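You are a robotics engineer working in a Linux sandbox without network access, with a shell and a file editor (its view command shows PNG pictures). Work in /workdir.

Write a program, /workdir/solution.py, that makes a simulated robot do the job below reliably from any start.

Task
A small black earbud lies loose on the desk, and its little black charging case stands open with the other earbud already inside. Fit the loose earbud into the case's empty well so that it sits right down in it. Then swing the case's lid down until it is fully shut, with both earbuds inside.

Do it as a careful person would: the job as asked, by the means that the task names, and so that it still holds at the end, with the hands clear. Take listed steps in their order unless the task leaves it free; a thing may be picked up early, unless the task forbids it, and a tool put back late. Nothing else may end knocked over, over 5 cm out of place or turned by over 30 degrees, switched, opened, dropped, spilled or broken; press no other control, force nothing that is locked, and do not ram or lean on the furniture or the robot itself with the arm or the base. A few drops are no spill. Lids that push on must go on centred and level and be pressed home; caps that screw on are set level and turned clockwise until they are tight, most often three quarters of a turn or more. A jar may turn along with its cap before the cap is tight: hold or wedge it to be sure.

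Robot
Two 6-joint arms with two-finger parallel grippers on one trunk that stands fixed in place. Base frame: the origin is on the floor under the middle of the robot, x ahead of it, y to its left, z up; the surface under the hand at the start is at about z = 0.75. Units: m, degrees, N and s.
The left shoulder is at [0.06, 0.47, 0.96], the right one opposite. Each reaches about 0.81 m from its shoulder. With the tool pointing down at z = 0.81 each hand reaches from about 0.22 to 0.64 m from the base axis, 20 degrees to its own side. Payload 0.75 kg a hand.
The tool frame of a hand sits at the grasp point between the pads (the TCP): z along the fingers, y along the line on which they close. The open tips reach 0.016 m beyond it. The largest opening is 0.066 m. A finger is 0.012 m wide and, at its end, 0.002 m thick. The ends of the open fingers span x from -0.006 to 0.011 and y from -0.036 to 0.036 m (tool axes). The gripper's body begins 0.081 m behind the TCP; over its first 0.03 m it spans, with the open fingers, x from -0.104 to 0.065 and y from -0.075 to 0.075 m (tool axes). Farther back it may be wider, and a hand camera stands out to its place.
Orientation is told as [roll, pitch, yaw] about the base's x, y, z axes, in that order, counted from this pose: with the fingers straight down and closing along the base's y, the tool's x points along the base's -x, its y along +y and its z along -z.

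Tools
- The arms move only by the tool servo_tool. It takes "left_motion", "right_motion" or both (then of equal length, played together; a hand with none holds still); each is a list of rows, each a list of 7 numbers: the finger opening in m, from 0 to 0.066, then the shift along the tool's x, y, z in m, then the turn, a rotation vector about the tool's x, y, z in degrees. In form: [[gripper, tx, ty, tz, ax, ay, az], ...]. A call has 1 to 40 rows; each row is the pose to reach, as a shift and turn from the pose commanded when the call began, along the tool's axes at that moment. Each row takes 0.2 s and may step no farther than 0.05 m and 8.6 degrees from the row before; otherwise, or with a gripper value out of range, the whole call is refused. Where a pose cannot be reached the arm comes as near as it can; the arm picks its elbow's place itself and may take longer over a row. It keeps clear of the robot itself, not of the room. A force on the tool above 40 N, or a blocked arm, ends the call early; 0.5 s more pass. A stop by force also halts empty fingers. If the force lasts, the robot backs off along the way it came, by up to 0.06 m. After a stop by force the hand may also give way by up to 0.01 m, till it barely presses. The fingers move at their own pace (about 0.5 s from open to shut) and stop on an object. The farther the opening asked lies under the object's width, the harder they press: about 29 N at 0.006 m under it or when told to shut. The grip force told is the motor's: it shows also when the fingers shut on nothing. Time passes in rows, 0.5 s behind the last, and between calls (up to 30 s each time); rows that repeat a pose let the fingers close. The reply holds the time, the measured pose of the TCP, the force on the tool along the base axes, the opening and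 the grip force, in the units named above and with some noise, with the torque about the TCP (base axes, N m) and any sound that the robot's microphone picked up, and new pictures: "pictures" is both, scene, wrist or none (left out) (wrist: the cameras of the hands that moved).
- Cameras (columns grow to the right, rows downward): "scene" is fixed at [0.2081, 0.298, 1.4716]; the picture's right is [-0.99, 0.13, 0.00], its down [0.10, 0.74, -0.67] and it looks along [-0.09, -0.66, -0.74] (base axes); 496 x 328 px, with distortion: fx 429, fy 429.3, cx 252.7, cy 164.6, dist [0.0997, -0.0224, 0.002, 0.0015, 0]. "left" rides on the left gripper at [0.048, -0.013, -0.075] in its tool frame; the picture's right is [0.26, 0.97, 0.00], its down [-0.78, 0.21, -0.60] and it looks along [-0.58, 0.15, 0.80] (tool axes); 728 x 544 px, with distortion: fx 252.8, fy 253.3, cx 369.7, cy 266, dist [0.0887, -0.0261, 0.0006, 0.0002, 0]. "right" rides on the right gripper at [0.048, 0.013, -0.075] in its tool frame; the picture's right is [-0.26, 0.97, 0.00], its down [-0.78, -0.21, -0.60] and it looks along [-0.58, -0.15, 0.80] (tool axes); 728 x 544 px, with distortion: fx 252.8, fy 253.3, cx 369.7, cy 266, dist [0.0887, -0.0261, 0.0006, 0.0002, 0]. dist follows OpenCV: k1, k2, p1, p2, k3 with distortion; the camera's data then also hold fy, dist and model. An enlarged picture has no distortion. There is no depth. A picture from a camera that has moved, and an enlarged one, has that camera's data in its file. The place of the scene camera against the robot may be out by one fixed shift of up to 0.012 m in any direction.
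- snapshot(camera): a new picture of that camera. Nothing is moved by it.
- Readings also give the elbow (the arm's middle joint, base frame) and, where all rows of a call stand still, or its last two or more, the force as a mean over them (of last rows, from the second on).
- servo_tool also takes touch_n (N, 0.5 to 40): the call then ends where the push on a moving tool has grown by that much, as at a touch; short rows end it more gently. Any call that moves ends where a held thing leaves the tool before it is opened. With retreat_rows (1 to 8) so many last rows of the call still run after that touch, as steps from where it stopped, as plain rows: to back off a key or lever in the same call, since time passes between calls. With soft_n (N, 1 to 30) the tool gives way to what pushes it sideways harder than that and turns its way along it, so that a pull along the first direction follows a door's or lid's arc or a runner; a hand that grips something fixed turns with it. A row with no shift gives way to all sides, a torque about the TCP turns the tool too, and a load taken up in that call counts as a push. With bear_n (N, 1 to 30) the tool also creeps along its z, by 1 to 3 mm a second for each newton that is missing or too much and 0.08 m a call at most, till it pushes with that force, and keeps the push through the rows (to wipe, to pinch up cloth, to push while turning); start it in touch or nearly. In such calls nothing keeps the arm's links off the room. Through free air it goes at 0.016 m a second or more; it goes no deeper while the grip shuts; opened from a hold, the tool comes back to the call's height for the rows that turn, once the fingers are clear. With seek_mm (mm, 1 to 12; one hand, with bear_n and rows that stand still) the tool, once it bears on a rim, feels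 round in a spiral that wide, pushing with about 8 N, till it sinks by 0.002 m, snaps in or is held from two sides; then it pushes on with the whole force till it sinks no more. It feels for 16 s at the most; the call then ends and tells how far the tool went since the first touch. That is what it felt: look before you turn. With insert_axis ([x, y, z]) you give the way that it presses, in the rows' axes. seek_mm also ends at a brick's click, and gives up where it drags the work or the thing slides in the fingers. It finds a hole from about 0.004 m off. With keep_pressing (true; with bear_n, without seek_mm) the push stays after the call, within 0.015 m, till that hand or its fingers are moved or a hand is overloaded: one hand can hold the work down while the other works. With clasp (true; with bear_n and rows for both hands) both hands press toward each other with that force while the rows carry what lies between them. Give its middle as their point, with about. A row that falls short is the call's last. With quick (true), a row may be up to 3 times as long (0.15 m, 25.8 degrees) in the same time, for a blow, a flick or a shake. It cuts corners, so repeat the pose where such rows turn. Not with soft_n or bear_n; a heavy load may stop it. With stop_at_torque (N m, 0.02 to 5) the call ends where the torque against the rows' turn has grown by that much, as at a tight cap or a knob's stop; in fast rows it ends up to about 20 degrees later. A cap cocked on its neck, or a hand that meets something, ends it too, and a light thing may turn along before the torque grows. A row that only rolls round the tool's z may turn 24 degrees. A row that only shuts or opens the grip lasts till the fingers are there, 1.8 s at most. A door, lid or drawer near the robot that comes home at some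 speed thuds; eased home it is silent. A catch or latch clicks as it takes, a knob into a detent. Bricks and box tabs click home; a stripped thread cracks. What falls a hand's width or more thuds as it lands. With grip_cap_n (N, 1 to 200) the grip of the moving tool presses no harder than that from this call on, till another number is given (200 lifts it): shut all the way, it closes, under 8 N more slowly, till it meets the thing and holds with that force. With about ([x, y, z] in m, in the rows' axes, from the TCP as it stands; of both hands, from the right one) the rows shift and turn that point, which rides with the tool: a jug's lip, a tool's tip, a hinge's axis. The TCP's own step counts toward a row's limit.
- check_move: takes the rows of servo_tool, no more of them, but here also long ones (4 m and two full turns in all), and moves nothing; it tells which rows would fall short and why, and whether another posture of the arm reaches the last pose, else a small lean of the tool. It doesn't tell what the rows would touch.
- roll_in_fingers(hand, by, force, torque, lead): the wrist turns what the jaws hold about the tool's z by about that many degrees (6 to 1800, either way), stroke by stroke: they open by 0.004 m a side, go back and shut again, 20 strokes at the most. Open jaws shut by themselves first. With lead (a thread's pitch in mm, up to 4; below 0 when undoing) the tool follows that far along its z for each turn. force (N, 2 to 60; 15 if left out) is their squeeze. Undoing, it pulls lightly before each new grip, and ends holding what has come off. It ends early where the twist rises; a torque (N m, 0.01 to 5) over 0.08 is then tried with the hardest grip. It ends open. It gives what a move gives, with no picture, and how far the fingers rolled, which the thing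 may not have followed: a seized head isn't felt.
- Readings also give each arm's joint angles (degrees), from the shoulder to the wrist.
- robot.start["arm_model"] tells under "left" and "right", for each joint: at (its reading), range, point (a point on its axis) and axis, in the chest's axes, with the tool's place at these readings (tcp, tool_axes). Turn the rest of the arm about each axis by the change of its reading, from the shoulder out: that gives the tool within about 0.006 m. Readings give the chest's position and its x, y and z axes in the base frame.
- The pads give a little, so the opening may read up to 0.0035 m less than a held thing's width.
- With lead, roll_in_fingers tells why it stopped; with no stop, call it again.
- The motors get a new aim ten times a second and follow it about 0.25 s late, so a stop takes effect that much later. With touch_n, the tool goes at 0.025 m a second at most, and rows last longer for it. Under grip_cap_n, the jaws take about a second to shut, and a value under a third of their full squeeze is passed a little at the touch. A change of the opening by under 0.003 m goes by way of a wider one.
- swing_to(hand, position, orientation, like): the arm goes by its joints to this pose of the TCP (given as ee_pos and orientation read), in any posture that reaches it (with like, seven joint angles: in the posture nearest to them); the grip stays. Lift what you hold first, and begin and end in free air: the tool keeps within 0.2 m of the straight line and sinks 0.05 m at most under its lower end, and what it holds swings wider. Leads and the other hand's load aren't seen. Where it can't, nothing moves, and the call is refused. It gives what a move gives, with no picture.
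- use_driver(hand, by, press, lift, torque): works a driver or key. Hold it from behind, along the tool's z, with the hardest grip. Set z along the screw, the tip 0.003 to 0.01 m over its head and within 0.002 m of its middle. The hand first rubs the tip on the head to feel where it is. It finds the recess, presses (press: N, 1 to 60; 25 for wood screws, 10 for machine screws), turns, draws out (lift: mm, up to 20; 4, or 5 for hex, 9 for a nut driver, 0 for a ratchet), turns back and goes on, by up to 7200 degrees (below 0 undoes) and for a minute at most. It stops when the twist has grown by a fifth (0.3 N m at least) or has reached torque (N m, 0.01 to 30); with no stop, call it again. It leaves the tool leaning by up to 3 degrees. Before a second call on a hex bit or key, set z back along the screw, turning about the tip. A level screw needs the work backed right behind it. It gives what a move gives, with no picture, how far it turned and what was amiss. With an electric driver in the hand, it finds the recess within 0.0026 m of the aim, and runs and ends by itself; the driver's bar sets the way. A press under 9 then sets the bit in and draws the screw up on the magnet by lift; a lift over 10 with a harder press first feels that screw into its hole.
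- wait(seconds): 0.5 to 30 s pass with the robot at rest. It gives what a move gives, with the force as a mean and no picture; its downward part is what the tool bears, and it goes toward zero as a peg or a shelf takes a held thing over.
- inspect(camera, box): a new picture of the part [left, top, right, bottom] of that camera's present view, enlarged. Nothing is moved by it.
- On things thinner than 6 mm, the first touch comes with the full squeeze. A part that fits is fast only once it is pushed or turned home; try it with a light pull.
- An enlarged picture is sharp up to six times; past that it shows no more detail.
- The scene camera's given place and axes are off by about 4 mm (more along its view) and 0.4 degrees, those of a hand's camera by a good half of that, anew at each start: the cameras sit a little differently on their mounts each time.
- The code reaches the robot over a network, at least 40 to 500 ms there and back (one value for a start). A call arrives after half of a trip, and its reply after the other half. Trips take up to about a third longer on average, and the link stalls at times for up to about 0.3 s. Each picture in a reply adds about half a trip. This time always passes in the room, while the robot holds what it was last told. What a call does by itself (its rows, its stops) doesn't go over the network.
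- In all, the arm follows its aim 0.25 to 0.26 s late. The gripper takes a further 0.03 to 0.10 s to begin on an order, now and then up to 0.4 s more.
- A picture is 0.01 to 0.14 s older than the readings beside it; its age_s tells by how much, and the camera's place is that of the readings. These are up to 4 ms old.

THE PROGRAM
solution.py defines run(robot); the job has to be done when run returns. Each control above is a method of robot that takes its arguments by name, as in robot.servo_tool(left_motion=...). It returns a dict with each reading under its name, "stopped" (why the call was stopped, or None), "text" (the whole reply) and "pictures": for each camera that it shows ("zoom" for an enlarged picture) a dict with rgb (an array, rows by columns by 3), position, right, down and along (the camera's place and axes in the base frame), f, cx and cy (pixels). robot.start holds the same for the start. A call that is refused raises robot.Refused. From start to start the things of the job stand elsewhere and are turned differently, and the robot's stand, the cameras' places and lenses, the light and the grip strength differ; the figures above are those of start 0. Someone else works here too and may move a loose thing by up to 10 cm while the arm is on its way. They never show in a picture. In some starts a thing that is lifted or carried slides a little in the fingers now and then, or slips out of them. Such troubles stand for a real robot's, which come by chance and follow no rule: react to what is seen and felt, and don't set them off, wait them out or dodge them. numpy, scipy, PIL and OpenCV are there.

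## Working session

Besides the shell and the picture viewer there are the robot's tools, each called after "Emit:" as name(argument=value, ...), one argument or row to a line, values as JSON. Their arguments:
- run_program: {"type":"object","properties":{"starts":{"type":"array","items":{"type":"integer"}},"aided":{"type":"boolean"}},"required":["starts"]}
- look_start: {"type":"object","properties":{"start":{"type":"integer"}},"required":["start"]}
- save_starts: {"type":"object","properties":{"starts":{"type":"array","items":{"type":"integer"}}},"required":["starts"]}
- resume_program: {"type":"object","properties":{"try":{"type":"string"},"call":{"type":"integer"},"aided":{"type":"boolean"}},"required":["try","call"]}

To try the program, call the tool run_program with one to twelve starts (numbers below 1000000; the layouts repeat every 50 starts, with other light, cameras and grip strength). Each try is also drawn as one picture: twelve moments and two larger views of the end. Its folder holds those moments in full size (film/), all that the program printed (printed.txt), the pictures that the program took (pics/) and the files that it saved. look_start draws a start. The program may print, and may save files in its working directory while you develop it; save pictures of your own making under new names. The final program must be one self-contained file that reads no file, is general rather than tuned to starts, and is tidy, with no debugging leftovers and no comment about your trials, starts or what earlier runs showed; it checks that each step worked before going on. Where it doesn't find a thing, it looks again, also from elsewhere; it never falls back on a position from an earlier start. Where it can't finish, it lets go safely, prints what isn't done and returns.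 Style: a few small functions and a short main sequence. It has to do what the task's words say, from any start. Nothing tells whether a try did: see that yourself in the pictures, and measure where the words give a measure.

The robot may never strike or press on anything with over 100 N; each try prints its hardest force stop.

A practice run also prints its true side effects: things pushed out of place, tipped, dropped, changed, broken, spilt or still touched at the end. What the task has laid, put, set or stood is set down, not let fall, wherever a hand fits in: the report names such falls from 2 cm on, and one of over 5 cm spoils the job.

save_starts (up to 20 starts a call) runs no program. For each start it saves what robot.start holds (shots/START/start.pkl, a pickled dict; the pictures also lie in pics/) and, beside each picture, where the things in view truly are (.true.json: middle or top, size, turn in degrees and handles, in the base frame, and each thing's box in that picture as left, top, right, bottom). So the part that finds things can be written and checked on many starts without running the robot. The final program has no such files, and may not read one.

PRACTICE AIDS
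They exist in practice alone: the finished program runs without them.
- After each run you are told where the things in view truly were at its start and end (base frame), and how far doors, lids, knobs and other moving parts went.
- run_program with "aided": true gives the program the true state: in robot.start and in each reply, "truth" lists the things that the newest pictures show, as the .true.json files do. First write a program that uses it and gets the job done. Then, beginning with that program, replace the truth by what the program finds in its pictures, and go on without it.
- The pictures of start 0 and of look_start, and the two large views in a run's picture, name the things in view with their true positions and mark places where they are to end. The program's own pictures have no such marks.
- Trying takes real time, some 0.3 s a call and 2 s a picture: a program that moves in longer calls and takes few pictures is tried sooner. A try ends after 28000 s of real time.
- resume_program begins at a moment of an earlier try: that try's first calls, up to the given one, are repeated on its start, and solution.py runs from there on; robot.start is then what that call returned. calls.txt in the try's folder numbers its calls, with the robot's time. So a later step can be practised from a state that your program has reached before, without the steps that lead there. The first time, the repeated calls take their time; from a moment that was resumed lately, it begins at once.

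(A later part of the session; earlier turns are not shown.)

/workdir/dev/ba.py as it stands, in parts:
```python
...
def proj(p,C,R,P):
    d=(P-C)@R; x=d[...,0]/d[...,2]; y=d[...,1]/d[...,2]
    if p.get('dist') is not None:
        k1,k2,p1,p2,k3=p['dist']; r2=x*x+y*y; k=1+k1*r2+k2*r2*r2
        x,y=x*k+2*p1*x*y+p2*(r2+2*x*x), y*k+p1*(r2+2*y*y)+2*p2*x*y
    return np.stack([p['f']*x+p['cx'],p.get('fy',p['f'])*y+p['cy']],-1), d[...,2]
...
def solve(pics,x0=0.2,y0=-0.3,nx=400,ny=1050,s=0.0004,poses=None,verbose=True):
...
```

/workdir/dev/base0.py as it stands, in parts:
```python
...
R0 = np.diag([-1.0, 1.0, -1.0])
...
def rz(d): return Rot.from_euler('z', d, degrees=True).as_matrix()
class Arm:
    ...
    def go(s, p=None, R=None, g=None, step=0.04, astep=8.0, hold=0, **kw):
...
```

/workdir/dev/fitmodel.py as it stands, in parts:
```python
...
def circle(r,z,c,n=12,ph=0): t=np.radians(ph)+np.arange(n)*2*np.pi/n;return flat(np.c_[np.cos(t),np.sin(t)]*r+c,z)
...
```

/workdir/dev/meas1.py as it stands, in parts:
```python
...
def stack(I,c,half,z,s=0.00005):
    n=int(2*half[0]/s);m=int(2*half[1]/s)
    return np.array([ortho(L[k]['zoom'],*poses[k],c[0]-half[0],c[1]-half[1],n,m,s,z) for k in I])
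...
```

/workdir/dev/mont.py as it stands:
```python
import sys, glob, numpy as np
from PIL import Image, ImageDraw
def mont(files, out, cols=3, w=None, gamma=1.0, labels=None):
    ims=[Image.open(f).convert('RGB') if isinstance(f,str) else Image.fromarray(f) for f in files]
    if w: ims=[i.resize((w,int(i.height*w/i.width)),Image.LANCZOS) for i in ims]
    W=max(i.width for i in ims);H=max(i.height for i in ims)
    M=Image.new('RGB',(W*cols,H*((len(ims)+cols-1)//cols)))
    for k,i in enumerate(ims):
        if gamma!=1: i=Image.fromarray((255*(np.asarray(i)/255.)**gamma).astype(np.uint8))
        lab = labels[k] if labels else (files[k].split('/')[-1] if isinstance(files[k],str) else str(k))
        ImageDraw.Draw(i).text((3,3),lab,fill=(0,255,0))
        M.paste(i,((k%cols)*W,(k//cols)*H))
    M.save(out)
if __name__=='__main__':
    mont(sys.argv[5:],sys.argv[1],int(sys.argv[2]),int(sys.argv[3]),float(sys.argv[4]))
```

View /workdir/pics/m.png

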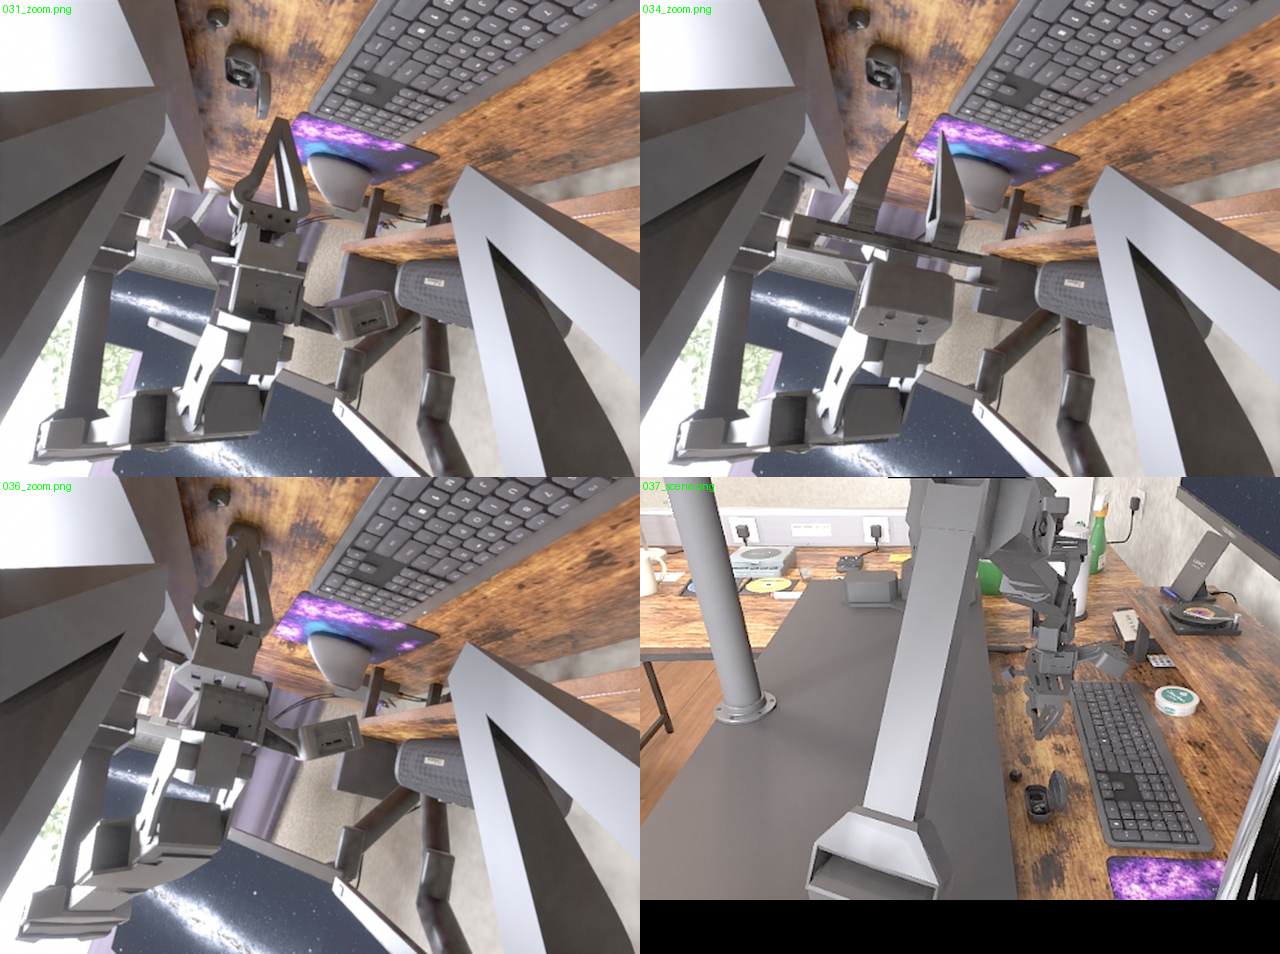

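```bash
cd /workdir; cat > dev/e5.py <<'E'
import re
def ry(d): return Rot.from_euler('y', d, degrees=True).as_matrix()
def run(robot):
    L = Arm(robot,'left'); A = Arm(robot,'right')
    L.go([0.3,0.25,1.0])
    A.go([0.30,-0.08,0.90], R0, g=0.026)
    f=open('out.txt','w')
    def chk(p0,p,R,g=0.026):
        rv=Rot.from_matrix(A.R.T@R).as_rotvec(degrees=True)
        r=robot.check_move(right_motion=[[g,*map(float,A.R.T@(np.array(q)-A.p)),*map(float,rv)] for q in(p0,p)])
        m=re.search(r'short by ([\d.]+) m',r['text']);return float(m.group(1)) if m else r['text']
    print('top',chk([0.12,-0.08,0.95],[0.12,-0.08,0.75],R0),file=f)
    for lean in (0,15):
      for g in (0.026,0.014) if lean==0 else (0.026,):
        print('lean',lean,'g',g,[(yaw,round(0.15+chk([0.3,-0.08,0.773],[0.15,-0.08,0.773],ry(lean)@rz(yaw)@R0,g),3)) for yaw in (-90,-45,-30,-15,0,15,30,45,90,135,150,165,179)],file=f)
    print('by z',[(z,round(0.1+chk([0.3,-0.08,z],[0.1,-0.08,z],R0),3)) for z in (.76,.78,.8,.82,.83,.84)],file=f)
    print(robot.check_move(right_motion=[[0.02,0,0,0,0,0,0]]).keys(),file=f)
    A.go([0.26,-0.03,0.85],rz(179)@R0);robot.snapshot(camera='right')
E
cat dev/base0.py dev/e5.py > solution.py
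cat > dev/t_plat3.py <<'E'
import sys,pickle,numpy as np,cv2
sys.path.insert(0,'dev')
from ba import proj
L=pickle.load(open('runs/006_start2/log.pkl','rb')); poses=pickle.load(open('runs/006_start2/poses.pkl','rb'))
# for each view: radial profile over the angle in the x-z plane, drawn as a fan
xs=np.arange(0.12,0.24,0.0002);zs=np.arange(0.87,0.75,-0.0002);X,Z=np.meshgrid(xs,zs);acc=[]
for k,ys in [(26,(-.1,-.06)),(17,(-.1,-.06)),(7,(-.16,-.13)),(8,(-.17,-.14)),(10,(-.24,-.2)),(23,(-.01,.02))]:
    im=np.mean([cv2.remap(cv2.cvtColor(L[k]['full']['rgb'],cv2.COLOR_RGB2GRAY).astype('f4'),*np.moveaxis(proj(L[k]['full'],*poses[k],np.stack([X,0*X+y,Z],-1))[0].astype('f4'),-1,0),cv2.INTER_LINEAR) for y in np.linspace(*ys,25)],0)
    im=np.log(im+10);acc.append(np.clip(np.hypot(*np.gradient(im))*25,0,1))
im=cv2.cvtColor((255*np.clip(np.sum(acc,0)/2,0,1)).astype('u1'),cv2.COLOR_GRAY2BGR)
for i in range(0,600,50):
    cv2.putText(im,'%.2f'%xs[i],(i,595),0,.35,(0,255,0));cv2.putText(im,'%.2f'%zs[i],(0,i+4),0,.35,(0,255,0))
cv2.imwrite('pics/m.png',im)
E
python3 dev/t_plat3.py
```

```text
/workdir/dev/t_plat3.py:8: RuntimeWarning: overflow encountered in cast
  im=np.mean([cv2.remap(cv2.cvtColor(L[k]['full']['rgb'],cv2.COLOR_RGB2GRAY).astype('f4'),*np.moveaxis(proj(L[k]['full'],*poses[k],np.stack([X,0*X+y,Z],-1))[0].astype('f4'),-1,0),cv2.INTER_LINEAR) for y in np.linspace(*ys,25)],0)
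```

Emit:
run_program(
  starts=[25],
  aided=true,
)

```text
start 25: the program ran to its end; ended at 21 s after 51 calls; force stops 0; side effects: none; picture: runs/009_start25/film.png
truly, at the start (base frame, m): left earbud middle [0.206, -0.082, 0.759], turned 130.0 degrees; left earbud well top [0.23, -0.135, 0.754], turned -88.0 degrees; earbud case lid middle [0.259, -0.15, 0.784], turned to 105.0 degrees (shut 0.0, open 105.0); keyboard menu key middle [0.337, -0.038, 0.759], slid to -0.0 (shut 0.0, open 0.002); keyboard right control key middle [0.336, -0.066, 0.759], slid to -0.0 (shut 0.0, open 0.002); keyboard right alt key middle [0.339, -0.01, 0.759], slid to -0.0 (shut 0.0, open 0.002); keyboard right shift key middle [0.355, -0.055, 0.759], slid to -0.0 (shut 0.0, open 0.002); keyboard left arrow key middle [0.334, -0.093, 0.759], slid to -0.0 (shut 0.0, open 0.002); keyboard slash key middle [0.357, -0.021, 0.759], slid to -0.0 (shut 0.0, open 0.002); keyboard dot key middle [0.358, -0.002, 0.759], slid to -0.0 (shut 0.0, open 0.002); keyboard down arrow key middle [0.333, -0.112, 0.759], slid to -0.0 (shut 0.0, open 0.002); keyboard enter key middle [0.373, -0.061, 0.759], slid to -0.0 (shut 0.0, open 0.002); keyboard quote key middle [0.375, -0.031, 0.759], slid to -0.0 (shut 0.0, open 0.002); keyboard comma key middle [0.359, 0.016, 0.759], slid to -0.0 (shut 0.0, open 0.002); keyboard semicolon key middle [0.376, -0.012, 0.759], slid to -0.0 (shut 0.0, open 0.002); keyboard up arrow key middle [0.352, -0.113, 0.759], slid to -0.0 (shut 0.0, open 0.002)
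truly, at the end (base frame, m): left earbud middle [0.206, -0.082, 0.759], turned 130.0 degrees; left earbud well top [0.23, -0.135, 0.754], turned -88.0 degrees; earbud case lid middle [0.259, -0.15, 0.784], turned to 105.0 degrees (shut 0.0, open 105.0); keyboard menu key middle [0.337, -0.038, 0.759], slid to -0.0 (shut 0.0, open 0.002); keyboard right control key middle [0.336, -0.066, 0.759], slid to -0.0 (shut 0.0, open 0.002); keyboard right alt key middle [0.339, -0.01, 0.759], slid to -0.0 (shut 0.0, open 0.002); keyboard left arrow key middle [0.334, -0.093, 0.759], slid to -0.0 (shut 0.0, open 0.002); keyboard right shift key middle [0.355, -0.055, 0.759], slid to -0.0 (shut 0.0, open 0.002); keyboard slash key middle [0.357, -0.021, 0.759], slid to -0.0 (shut 0.0, open 0.002); keyboard down arrow key middle [0.333, -0.112, 0.759], slid to -0.0 (shut 0.0, open 0.002); keyboard dot key middle [0.358, -0.002, 0.759], slid to -0.0 (shut 0.0, open 0.002); keyboard comma key middle [0.359, 0.016, 0.759], slid to -0.0 (shut 0.0, open 0.002); keyboard enter key middle [0.373, -0.061, 0.759], slid to -0.0 (shut 0.0, open 0.002); keyboard quote key middle [0.375, -0.031, 0.759], slid to -0.0 (shut 0.0, open 0.002); keyboard right arrow key middle [0.332, -0.13, 0.759], slid to -0.0 (shut 0.0, open 0.002); keyboard up arrow key middle [0.352, -0.113, 0.759], slid to -0.0 (shut 0.0, open 0.002)
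truly, parts that move: earbud case lid turns from 0 (shut) to 105 (open) degrees: 105 at the start, 105 to 105 on the way, 105 at the end; keyboard menu key slides from 0 (shut) to 2 (open) mm: -0 at the start, -0 to -0 on the way, -0 at the end; keyboard right control key slides from 0 (shut) to 2 (open) mm: -0 at the start, -0 to -0 on the way, -0 at the end; keyboard right alt key slides from 0 (shut) to 2 (open) mm: -0 at the start, -0 to -0 on the way, -0 at the end; keyboard right shift key slides from 0 (shut) to 2 (open) mm: -0 at the start, -0 to -0 on the way, -0 at the end; keyboard left arrow key slides from 0 (shut) to 2 (open) mm: -0 at the start, -0 to -0 on the way, -0 at the end; keyboard slash key slides from 0 (shut) to 2 (open) mm: -0 at the start, -0 to -0 on the way, -0 at the end; keyboard dot key slides from 0 (shut) to 2 (open) mm: -0 at the start, -0 to -0 on the way, -0 at the end
```

View /workdir/pics/m.png

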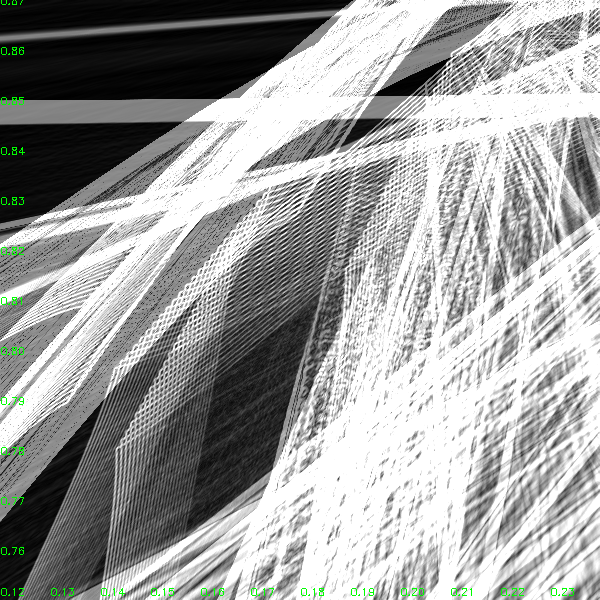

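```bash
cd /workdir; cat runs/009_start25/out.txt; cat > dev/t_plat4.py <<'E'
import sys,pickle,numpy as np,cv2
sys.path.insert(0,'dev')
from ba import proj
from mont import mont
L=pickle.load(open('runs/006_start2/log.pkl','rb')); poses=pickle.load(open('runs/006_start2/poses.pkl','rb'))
ims=[]
for k in (26,17,7,8,2,23):
    im=(255*(L[k]['full']['rgb']/255.)**.6).astype('u1')
    for (x,z),c in [((0.16,0.83),(255,0,0)),((0.16,0.76),(0,255,0))]:
        uv,d=proj(L[k]['full'],*poses[k],np.c_[np.full(80,x),np.linspace(-.3,.1,80),np.full(80,z)])
        for u,dd in zip(uv,d):
            if dd>0.03 and abs(u).max()<900:cv2.circle(im,tuple(u.round().astype(int)),2,c,-1)
    ims.append(im)
mont(ims,'pics/m.png',3,480)
E
python3 dev/t_plat4.py
```

```text
top 0.101
lean 0 g 0.026 [(-90, 0.216), (-45, 0.224), (-30, 0.22), (-15, 0.214), (0, 0.205), (15, 0.214), (30, 0.22), (45, 0.224), (90, 0.216), (135, 0.223), (150, 0.22), (165, 0.212), (179, 0.204)]
lean 0 g 0.014 [(-90, 0.216), (-45, 0.224), (-30, 0.22), (-15, 0.214), (0, 0.205), (15, 0.214), (30, 0.22), (45, 0.224), (90, 0.216), (135, 0.223), (150, 0.22), (165, 0.212), (179, 0.204)]
lean 15 g 0.026 [(-90, 0.204), (-45, 0.21), (-30, 0.206), (-15, 0.2), (0, 0.191), (15, 0.2), (30, 0.206), (45, 0.21), (90, 0.204), (135, 0.208), (150, 0.205), (165, 0.198), (179, 0.19)]
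by z [(0.76, 0.234), (0.78, 0.205), (0.8, 0.195), (0.82, 0.191), (0.83, 0.189), (0.84, 0.186)]
dict_keys(['stopped', 'text', 'every row is in reach', 'truth', 'pictures'])
```

View /workdir/pics/m.png

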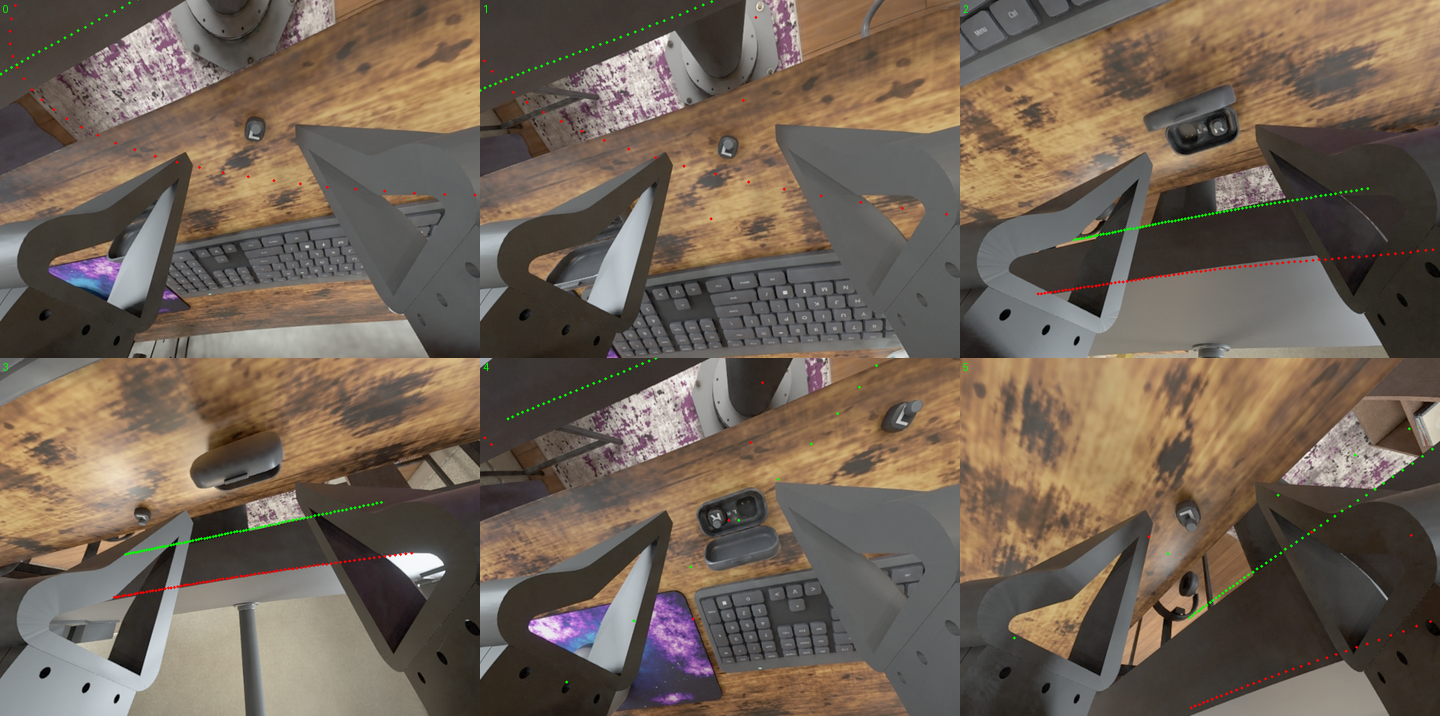

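```bash
mkdir -p /workdir/src; cd /workdir; cat > src/a_shapes.py <<'E'
"""Fits the loose earbud into its charging case and shuts the lid.

Lengths are in mm and angles in degrees; a place is a 4 x 4 pose in the base frame.
The arms' readings are too coarse for the well, so the outlines of the earbud, the case and the
fingertips are fitted to the hand camera's pictures and every approach is corrected by sight.
"""
from collections import namedtuple

import cv2
import numpy as np
from numpy.linalg import inv, norm
from scipy.spatial import ConvexHull
from scipy.spatial.transform import Rotation

DESK_Z = 750.0
OPEN = 27.0          # finger opening round the earbud
GRIP_HEIGHT = 8.0    # of the fingertips over the earbud's underside
LEAN = 6.0           # of the hand, to keep its camera off the robot's stand
REACH = 580.0        # from a shoulder to its wrist, at the most


class Failed(Exception):
    """A step did not work."""


# ---------------------------------------------------------------- places

def shift(x=0.0, y=0.0, z=0.0):
    place = np.eye(4)
    place[:3, 3] = x, y, z
    return place


def turn(x=0.0, y=0.0, z=0.0):
    place = np.eye(4)
    place[:3, :3] = Rotation.from_rotvec([x, y, z], degrees=True).as_matrix()
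    return place


def carry(place, points):
    return np.asarray(points, float) @ place[:3, :3].T + place[:3, 3]


def rotvec(place):
    return Rotation.from_matrix(place[:3, :3]).as_rotvec(degrees=True)


def yaw(place):
    return np.degrees(np.arctan2(place[1, 0] - place[0, 1], place[0, 0] + place[1, 1]))


def tilt(place):
    return np.degrees(np.arccos(np.clip(place[2, 2], -1, 1)))


def moved_to(place, position):
    return shift(*(position - place[:3, 3])) @ place


DOWN = turn(y=180)


# ---------------------------------------------------------------- shapes
# A shape is a list of parts, the later in front of the earlier. A solid part shows the hull of its
# points, another is a flat polygon. Tone is 1 if it is lighter than what is round it, -1 if darker
# and 0 if either; a part without weight only hides.

Part = namedtuple("Part", "points solid tone weight", defaults=[1.0])


def flat(xy, z):
    xy = np.reshape(xy, (-1, 2))
    return np.c_[xy, np.full(len(xy), z)]


def mirrored(quarter):
    q = np.reshape(quarter, (-1, 2))
    return np.vstack([q, q[::-1] * [-1, 1], -q, q[::-1] * [1, -1]])


def circle(x, y, z, radius):
    t = np.radians(np.arange(0, 360, 30))
    return flat(np.c_[x + radius * np.cos(t), y + radius * np.sin(t)], z)


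def rounded(half_x, half_y, radius, z):
    t = np.linspace(0, np.pi / 2, 6)
    return flat(mirrored(np.c_[half_x + radius * (np.cos(t) - 1), half_y + radius * (np.sin(t) - 1)]), z)


def letter_l(left, foot, right, bar, stem, top, z):
    return flat([left, foot, right, foot, right, bar, stem, bar, stem, top, left, top], z)


def placed(place, shape):
    return [part._replace(points=carry(place, part.points)) for part in shape]


def solids(place, shape):
    return [carry(place, part.points) for part in shape if part.solid]


# The earbud: origin under its middle, y toward the ear tip.
BUD_RING = mirrored([7.84, 3.23, 7.09, 5.99, 4.94, 8.14, 1.97, 8.91])
BUD_BODY = np.vstack([flat(BUD_RING * k, z) for k, z in [(0.83, 0), (1, 3.6), (1, 8.6), (0.93, 11.1), (0.7, 12.2)]])
BUD_TIP = np.vstack([circle(0, 4, z, r) for r, z in [(3.5, 12.25), (4.5, 14.25), (3.5, 18.25)]])
BUD = [Part(BUD_BODY, True, -1),
       Part(letter_l(-3.75, -5.23, 4.14, -3.55, -1.54, 5.3, 12.25), False, 1, 2.0),
       Part(BUD_TIP, True, 0)]

# The case: origin under its middle, y toward the hinge; the other earbud is a part of it.
WELL = shift(-15, 0, 4)
HINGE = shift(0, 17.4, 19)
LID_OPEN = 105.0
TUB = [Part(np.vstack([rounded(31.87, 17.02, 11.76, 18.64), rounded(31.6, 16.57, 11.8, 7.65),
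                       rounded(28.6, 13.8, 9.2, 0.5)]), True, -1),
       Part(rounded(30.28, 15.08, 10.45, 19.29), False, -1),
       Part(circle(-17.95, -4.03, 4.64, 0.77), False, 1, 2.0),
       Part(circle(-11.93, -4.03, 4.64, 0.77), False, 1, 2.0),
       Part(letter_l(-4.02, -1.76, -1.38, -1.14, -3.24, 1.79, 11.55), False, 1, 2.0),
       Part(flat([11.11, -4.47, 13.02, -4.47, 13.02, -1.04, 15.18, -1.04, 17.26, -4.47, 19.41, -4.47,
                  17.23, -1.04, 19.2, 3, 17.2, 5.4, 11.11, 5.4], 16.3), False, 1),
       Part(BUD_TIP + [15, 0, 4], True, 0, 0.5)]
LID = [Part(np.vstack([rounded(31.85, 17, 11.8, 19.2), rounded(31.6, 16.57, 11.8, 27.5),
                       rounded(30.2, 15.5, 11.4, 29.4)]), True, -1, 0.5)]


def lid_at(angle):
    return HINGE @ turn(x=-angle) @ inv(HINGE)


CASE = TUB + placed(lid_at(LID_OPEN), LID)


def fingers(opening):
    """Both fingers, with the origin between their tips and the tool's axes."""
    tip = np.vstack([flat([5, -0.17, -5, -0.17, 5, 1.5, -5, 1.5], 0),
                     flat([11, 3.5, -15.2, 2.7, 10.9, 15.15, -15, 15], -30)])
    root = np.vstack([flat([12, 3.5, -16.7, 2.7, 12, 15.15, -16.5, 15], -27),
                      flat([25, 7, -30, 8, 28, 45, -30, 45], -70)])
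    return [Part((points + [0, opening / 2, 0]) * [1, side, 1], True, -1, weight)
            for points, weight in [(tip, 1.0), (root, 0.0)] for side in (-1, 1)]
E
cat > src/b_sight.py <<'E'


# ---------------------------------------------------------------- sight

class View:
    """A picture with its camera, and the solids that hide parts of it."""

    def __init__(self, picture, hidden=()):
        self.picture, self.hidden = picture, list(hidden)
        axes = np.stack([picture["right"], picture["down"], picture["along"]], 1)
        self.camera = shift(*np.multiply(picture["position"], 1000))
        self.camera[:3, :3] = Rotation.from_matrix(axes).as_matrix()
        self.image = cv2.GaussianBlur(picture["rgb"].astype(np.float32), (0, 0), 1.0)
        self.size = np.array(self.image.shape[1::-1])
        self.fields = {}

    def project(self, points):
        d = (points - self.camera[:3, 3]) @ self.camera[:3, :3]
        return self.picture["f"] * d[..., :2] / np.maximum(d[..., 2:], 5) + [self.picture["cx"], self.picture["cy"]]

    def on_level(self, pixel, z):
        ray = self.camera[:3, :3] @ np.r_[(pixel - [self.picture["cx"], self.picture["cy"]]) / self.picture["f"], 1]
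        return self.camera[:3, 3] + ray * (z - self.camera[2, 3]) / ray[2]

    def pixels_per_mm(self, point):
        return self.picture["f"] / max(5.0, (point - self.camera[:3, 3]) @ self.camera[:3, 2])

    def cover(self):
        mask = np.zeros(self.size[::-1], np.uint8)
        for points in self.hidden:
            cv2.fillConvexPoly(mask, cv2.convexHull(self.project(points).round().astype(np.int32)), 1)
        return mask

    def field(self, scale):
        """The directions in which the picture gets lighter, on a shrunken copy."""
        if scale not in self.fields:
            red = cv2.GaussianBlur(self.image[..., 0], (0, 0), 0.8 / scale)
            red = np.log(cv2.resize(red, None, fx=scale, fy=scale, interpolation=cv2.INTER_AREA) + 20)
            slope = np.dstack(np.gradient(red)[::-1])
            slope /= norm(slope, axis=2, keepdims=True) + 0.025
            slope[cv2.dilate(cv2.resize(self.cover(), red.shape[::-1]), np.ones((5, 5))) > 0] = 0
            self.fields[scale] = slope.astype(np.float32)
        return self.fields[scale]


def outline(view, shape, place, step, cover=None):
    """Points on the shape's visible edges, with their outward directions in the picture, tones and weights."""
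    cover = np.zeros(view.size[::-1], np.uint8) if cover is None else cover.copy()
    found = []
    for part in shape[::-1]:
        pixels = view.project(carry(place, part.points)).astype(np.float32)
        i = cv2.convexHull(pixels, returnPoints=False)[:, 0] if part.solid else np.arange(len(pixels))
        i = i if cv2.contourArea(pixels[i], True) > 0 else i[::-1]
        j = np.roll(i, -1)
        sides = pixels[j] - pixels[i]
        lengths = norm(sides, axis=1) + 1e-6
        ends = np.cumsum(lengths)
        along = np.arange(step / 2, ends[-1] if part.weight else 0, step)
        k = np.searchsorted(ends, along)
        t = (1 - (ends[k] - along) / lengths[k])[:, None]
        at, normals = pixels[i[k]] + t * sides[k], sides[k, ::-1] * [1, -1] / lengths[k, None]
        seen = np.all((at > 4) & (at < view.size - 5), axis=1)
        for aside in (-3, 0, 3):
            u, v = np.clip(at + aside * normals, 0, view.size - 1).astype(int).T
            seen &= cover[v, u] == 0
        points = part.points[i[k]] * (1 - t) + part.points[j[k]] * t
        found.append(np.c_[points, normals, np.tile([part.tone, part.weight], (len(k), 1))][seen])
        cv2.fillPoly(cover, [pixels[i].round().astype(np.int32)], 1)
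    found = np.vstack(found)
    return found[:, :3], found[:, 3:5], found[:, 5], found[:, 6]


def slide(view, shape, place, radius, grain):
    """Slides the outline up to radius over the picture; gives the best agreement and its place."""
    middle = carry(place, shape[0].points.mean(0))
    zoom = view.pixels_per_mm(middle)
    scale = min(1.0, 1.2 ** np.round(np.log(1 / (grain * zoom)) / np.log(1.2)))
    points, normals, tones, weights = outline(view, shape, place, 1.5 / scale)
    if np.count_nonzero(tones) < 20:
        return 0.0, place
    cells = ((view.project(carry(place, points)) + 0.5) * scale).astype(int)
    corner, room = cells.min(0), int(radius * zoom * scale) + 1
    size = cells.max(0) - corner + 1
    stencil = np.zeros((*size[::-1], 2), np.float32)
    np.add.at(stencil, tuple((cells - corner).T[::-1]), -normals * (tones * weights)[:, None])
    window = cv2.warpAffine(view.field(scale), np.c_[np.eye(2), room - corner], tuple(size + 2 * room))
    _, best, _, at = cv2.minMaxLoc(cv2.matchTemplate(window, stencil, cv2.TM_CCORR))
    found = view.on_level(view.project(middle) + (np.array(at) - room) / scale, middle[2])
    return best / np.sum(np.abs(tones) * weights), shift(*(found - middle)) @ place


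def nearest_edges(view, pixels, normals, tones, reach):
    """How far along its normal each pixel's edge lies, and how clear it is (0 to 1)."""
    steps = np.arange(-reach - 2, reach + 2.01, 0.5)
    lines = (pixels[:, None] + steps[None, :, None] * normals[:, None]).astype(np.float32)
    colours = cv2.remap(view.image, lines, None, cv2.INTER_LINEAR, borderMode=cv2.BORDER_REPLICATE)
    fall = (colours[:, :-4] - colours[:, 4:]) / (colours.mean((1, 2), keepdims=True) + 25)
    fall = np.where(tones[:, None] == 0, np.abs(fall).max(2), fall[..., 0] * tones[:, None])
    steps, rows = steps[2:-2], np.arange(len(pixels))
    k = np.argmax(fall * np.exp(-0.5 * (steps / reach) ** 2), axis=1).clip(1, len(steps) - 2)
    for _ in range(3):
        k = (k + np.sign(fall[rows, k + 1] - fall[rows, k - 1]).astype(int)
             * (np.maximum(fall[rows, k + 1], fall[rows, k - 1]) > fall[rows, k])).clip(1, len(steps) - 2)
    before, peak, after = fall[rows, k - 1], fall[rows, k], fall[rows, k + 1]
    between = np.clip(0.5 * (before - after) / np.minimum(before - 2 * peak + after, -1e-6), -1, 1)
    return steps[k] + 0.5 * between, np.clip(peak / 0.1, 0, 1) ** 2


def fit(view, shape, guess, reach=1.5, doubt=(20, 20, 20, 5, 5, 20)):
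    """Draws the outline onto the picture's edges; gives the share that agrees and the place.

    doubt tells how far the guess may be off, along and about the shape's own axes.
    """
    middle = shift(*shape[0].points.mean(0))
    cover, change = view.cover(), np.zeros(6)
    zoom = view.pixels_per_mm((guess @ middle)[:3, 3])

    def place(x):
        return guess @ middle @ shift(*x[:3]) @ turn(*x[3:]) @ inv(middle)

    for span in np.r_[np.geomspace(max(reach * zoom, 3), 3, 8), 3, 3]:
        points, normals, tones, weights = outline(view, shape, place(change), 4, cover)
        if len(points) < 20:
            return 0.0, guess
        pixels = view.project(carry(place(change), points))
        miss, clear = nearest_edges(view, pixels, normals, tones, span)
        slopes = np.array([np.sum((view.project(carry(place(change + 0.01 * e), points)) - pixels) * normals, 1)
                           for e in np.eye(6)]).T / 0.01
        step, hold = np.zeros(6), np.diag((2.0 / np.array(doubt)) ** 2)
        for _ in range(6):
            trust = weights * clear / (1 + ((miss - slopes @ step) / (span / 3)) ** 2)
            step = np.linalg.solve(slopes.T @ (trust[:, None] * slopes) + hold, slopes.T @ (trust * miss) - hold @ change)
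        change += step
    return np.average(clear * (np.abs(miss) < 1.5), weights=weights), place(change)
E
cat > dev/t_vis.py <<'E'
import sys,pickle,time; sys.path.insert(0,'dev')
exec(open('src/a_shapes.py').read()+open('src/b_sight.py').read())
np.set_printoptions(precision=2,suppress=True,linewidth=200)
L=pickle.load(open('runs/006_start2/log.pkl','rb')); poses=pickle.load(open('runs/006_start2/poses.pkl','rb'))
rng=np.random.default_rng(0)
for shape,T,I,grain in [(BUD,shift(244.64,-8.49,750)@turn(z=60.4),range(14,31),0.4),(CASE,shift(280.22,-143.92,750)@turn(z=-87.25),range(14),0.7)]:
    for k in I:
        p=dict(L[k]['zoom']);C,R=poses[k];p.update(position=C,right=R[:,0],down=R[:,1],along=R[:,2]);v=View(p)
        g=T@shift(*rng.normal(size=3)*3)@turn(*rng.normal(size=3)*3);t=time.time()
        s,g2=slide(v,shape,g,10,grain);t1=time.time();s2,F=fit(v,shape,g2);D=inv(T)@F
        print(k,'%.2f %.2f'%(s,s2),D[:3,3],rotvec(D),'%.3f %.3f'%(t1-t,time.time()-t1))
E
python3 dev/t_vis.py
```

```text
14 0.80 0.93 [-0.06 -0.18 -0.26] [ 0.15 -0.26 -0.13] 0.034 0.104
15 0.82 0.81 [ 0.19 -0.03  0.04] [ 0.1  -0.14 -0.24] 0.022 0.107
16 0.83 0.92 [ 0.12 -0.17 -0.26] [ 0.1   0.05 -0.05] 0.022 0.101
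17 0.87 0.86 [-0.01 -0.11 -0.19] [-0.04  1.08 -0.04] 0.019 0.094
18 0.88 0.93 [ 0.21 -0.   -0.26] [-0.11  0.37 -0.01] 0.022 0.116
19 0.81 0.81 [-0.16  0.17  0.04] [0.29 0.11 0.5 ] 0.024 0.128
20 0.74 0.85 [-0.28  0.03  0.06] [-0.06  0.11 -0.02] 0.025 0.072
21 0.72 0.93 [ 0.01  0.35 -0.04] [0.59 0.28 0.2 ] 0.016 0.107
22 0.76 0.84 [-0.28 -0.53  0.37] [-0.26  0.34  0.33] 0.039 0.129
23 0.79 0.95 [-0.24  0.23 -0.05] [0.43 0.42 0.26] 0.023 0.143
24 0.84 0.98 [-0.07 -0.08 -0.02] [-0.04 -0.35 -0.15] 0.020 0.105
25 0.75 0.87 [ 0.   -0.12 -0.02] [-0.08 -0.07  0.19] 0.011 0.119
26 0.86 0.93 [ 0.11 -0.11 -0.16] [-0.13  0.44  0.11] 0.022 0.081
27 0.84 0.94 [ 0.05 -0.13 -0.25] [-0.11  0.46  0.06] 0.021 0.081
28 0.80 0.86 [ 0.03 -0.11 -0.29] [ 0.08  0.45 -0.14] 0.019 0.079
29 0.81 0.80 [ 0.07 -0.12 -0.36] [0.01 0.55 0.02] 0.015 0.065
30 0.81 0.87 [ 0.04 -0.1  -0.07] [-0.27  0.47  0.11] 0.018 0.082
0 0.59 0.30 [-2.17 -1.51  3.23] [2.05 7.4  6.45] 0.034 0.302
1 0.67 0.90 [-0.01  0.04 -0.08] [ 0.12 -0.02  0.01] 0.050 0.282
2 0.57 0.91 [ 0.04  0.11 -0.14] [-0.08 -0.11 -0.03] 0.027 0.220
3 0.64 0.88 [ 0.01 -0.1   0.13] [ 0.01 -0.19 -0.2 ] 0.032 0.263
4 0.50 0.42 [ 0.27 -1.62  0.35] [-1.68 -0.4   2.83] 0.038 0.292
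5 0.40 0.73 [-0.07 -0.21 -0.05] [-0.21  0.29 -0.03] 0.031 0.216
6 0.54 0.72 [ 0.23 -0.26  0.15] [-0.13  0.07 -0.02] 0.032 0.265
7 0.65 0.68 [ 0.4  -0.25  0.23] [-0.79 -0.16 -0.2 ] 0.036 0.335
8 0.62 0.49 [0.45 1.49 1.35] [-0.84 -0.55 -0.26] 0.051 0.340
9 0.63 0.64 [-0.04 -0.17  0.11] [-0.01 -0.03 -0.02] 0.053 0.383
10 0.53 0.92 [-0.03  0.12  0.06] [-0.09 -0.08 -0.02] 0.035 0.305
11 0.54 0.89 [0.07 0.06 0.02] [-0.48  0.2   0.07] 0.045 0.313
12 0.58 0.79 [0.19 0.08 0.05] [-0.05  0.2  -0.01] 0.036 0.382
13 0.51 0.73 [ 0.29  0.04 -0.06] [-0.04 -0.16 -0.06] 0.083 0.594
```

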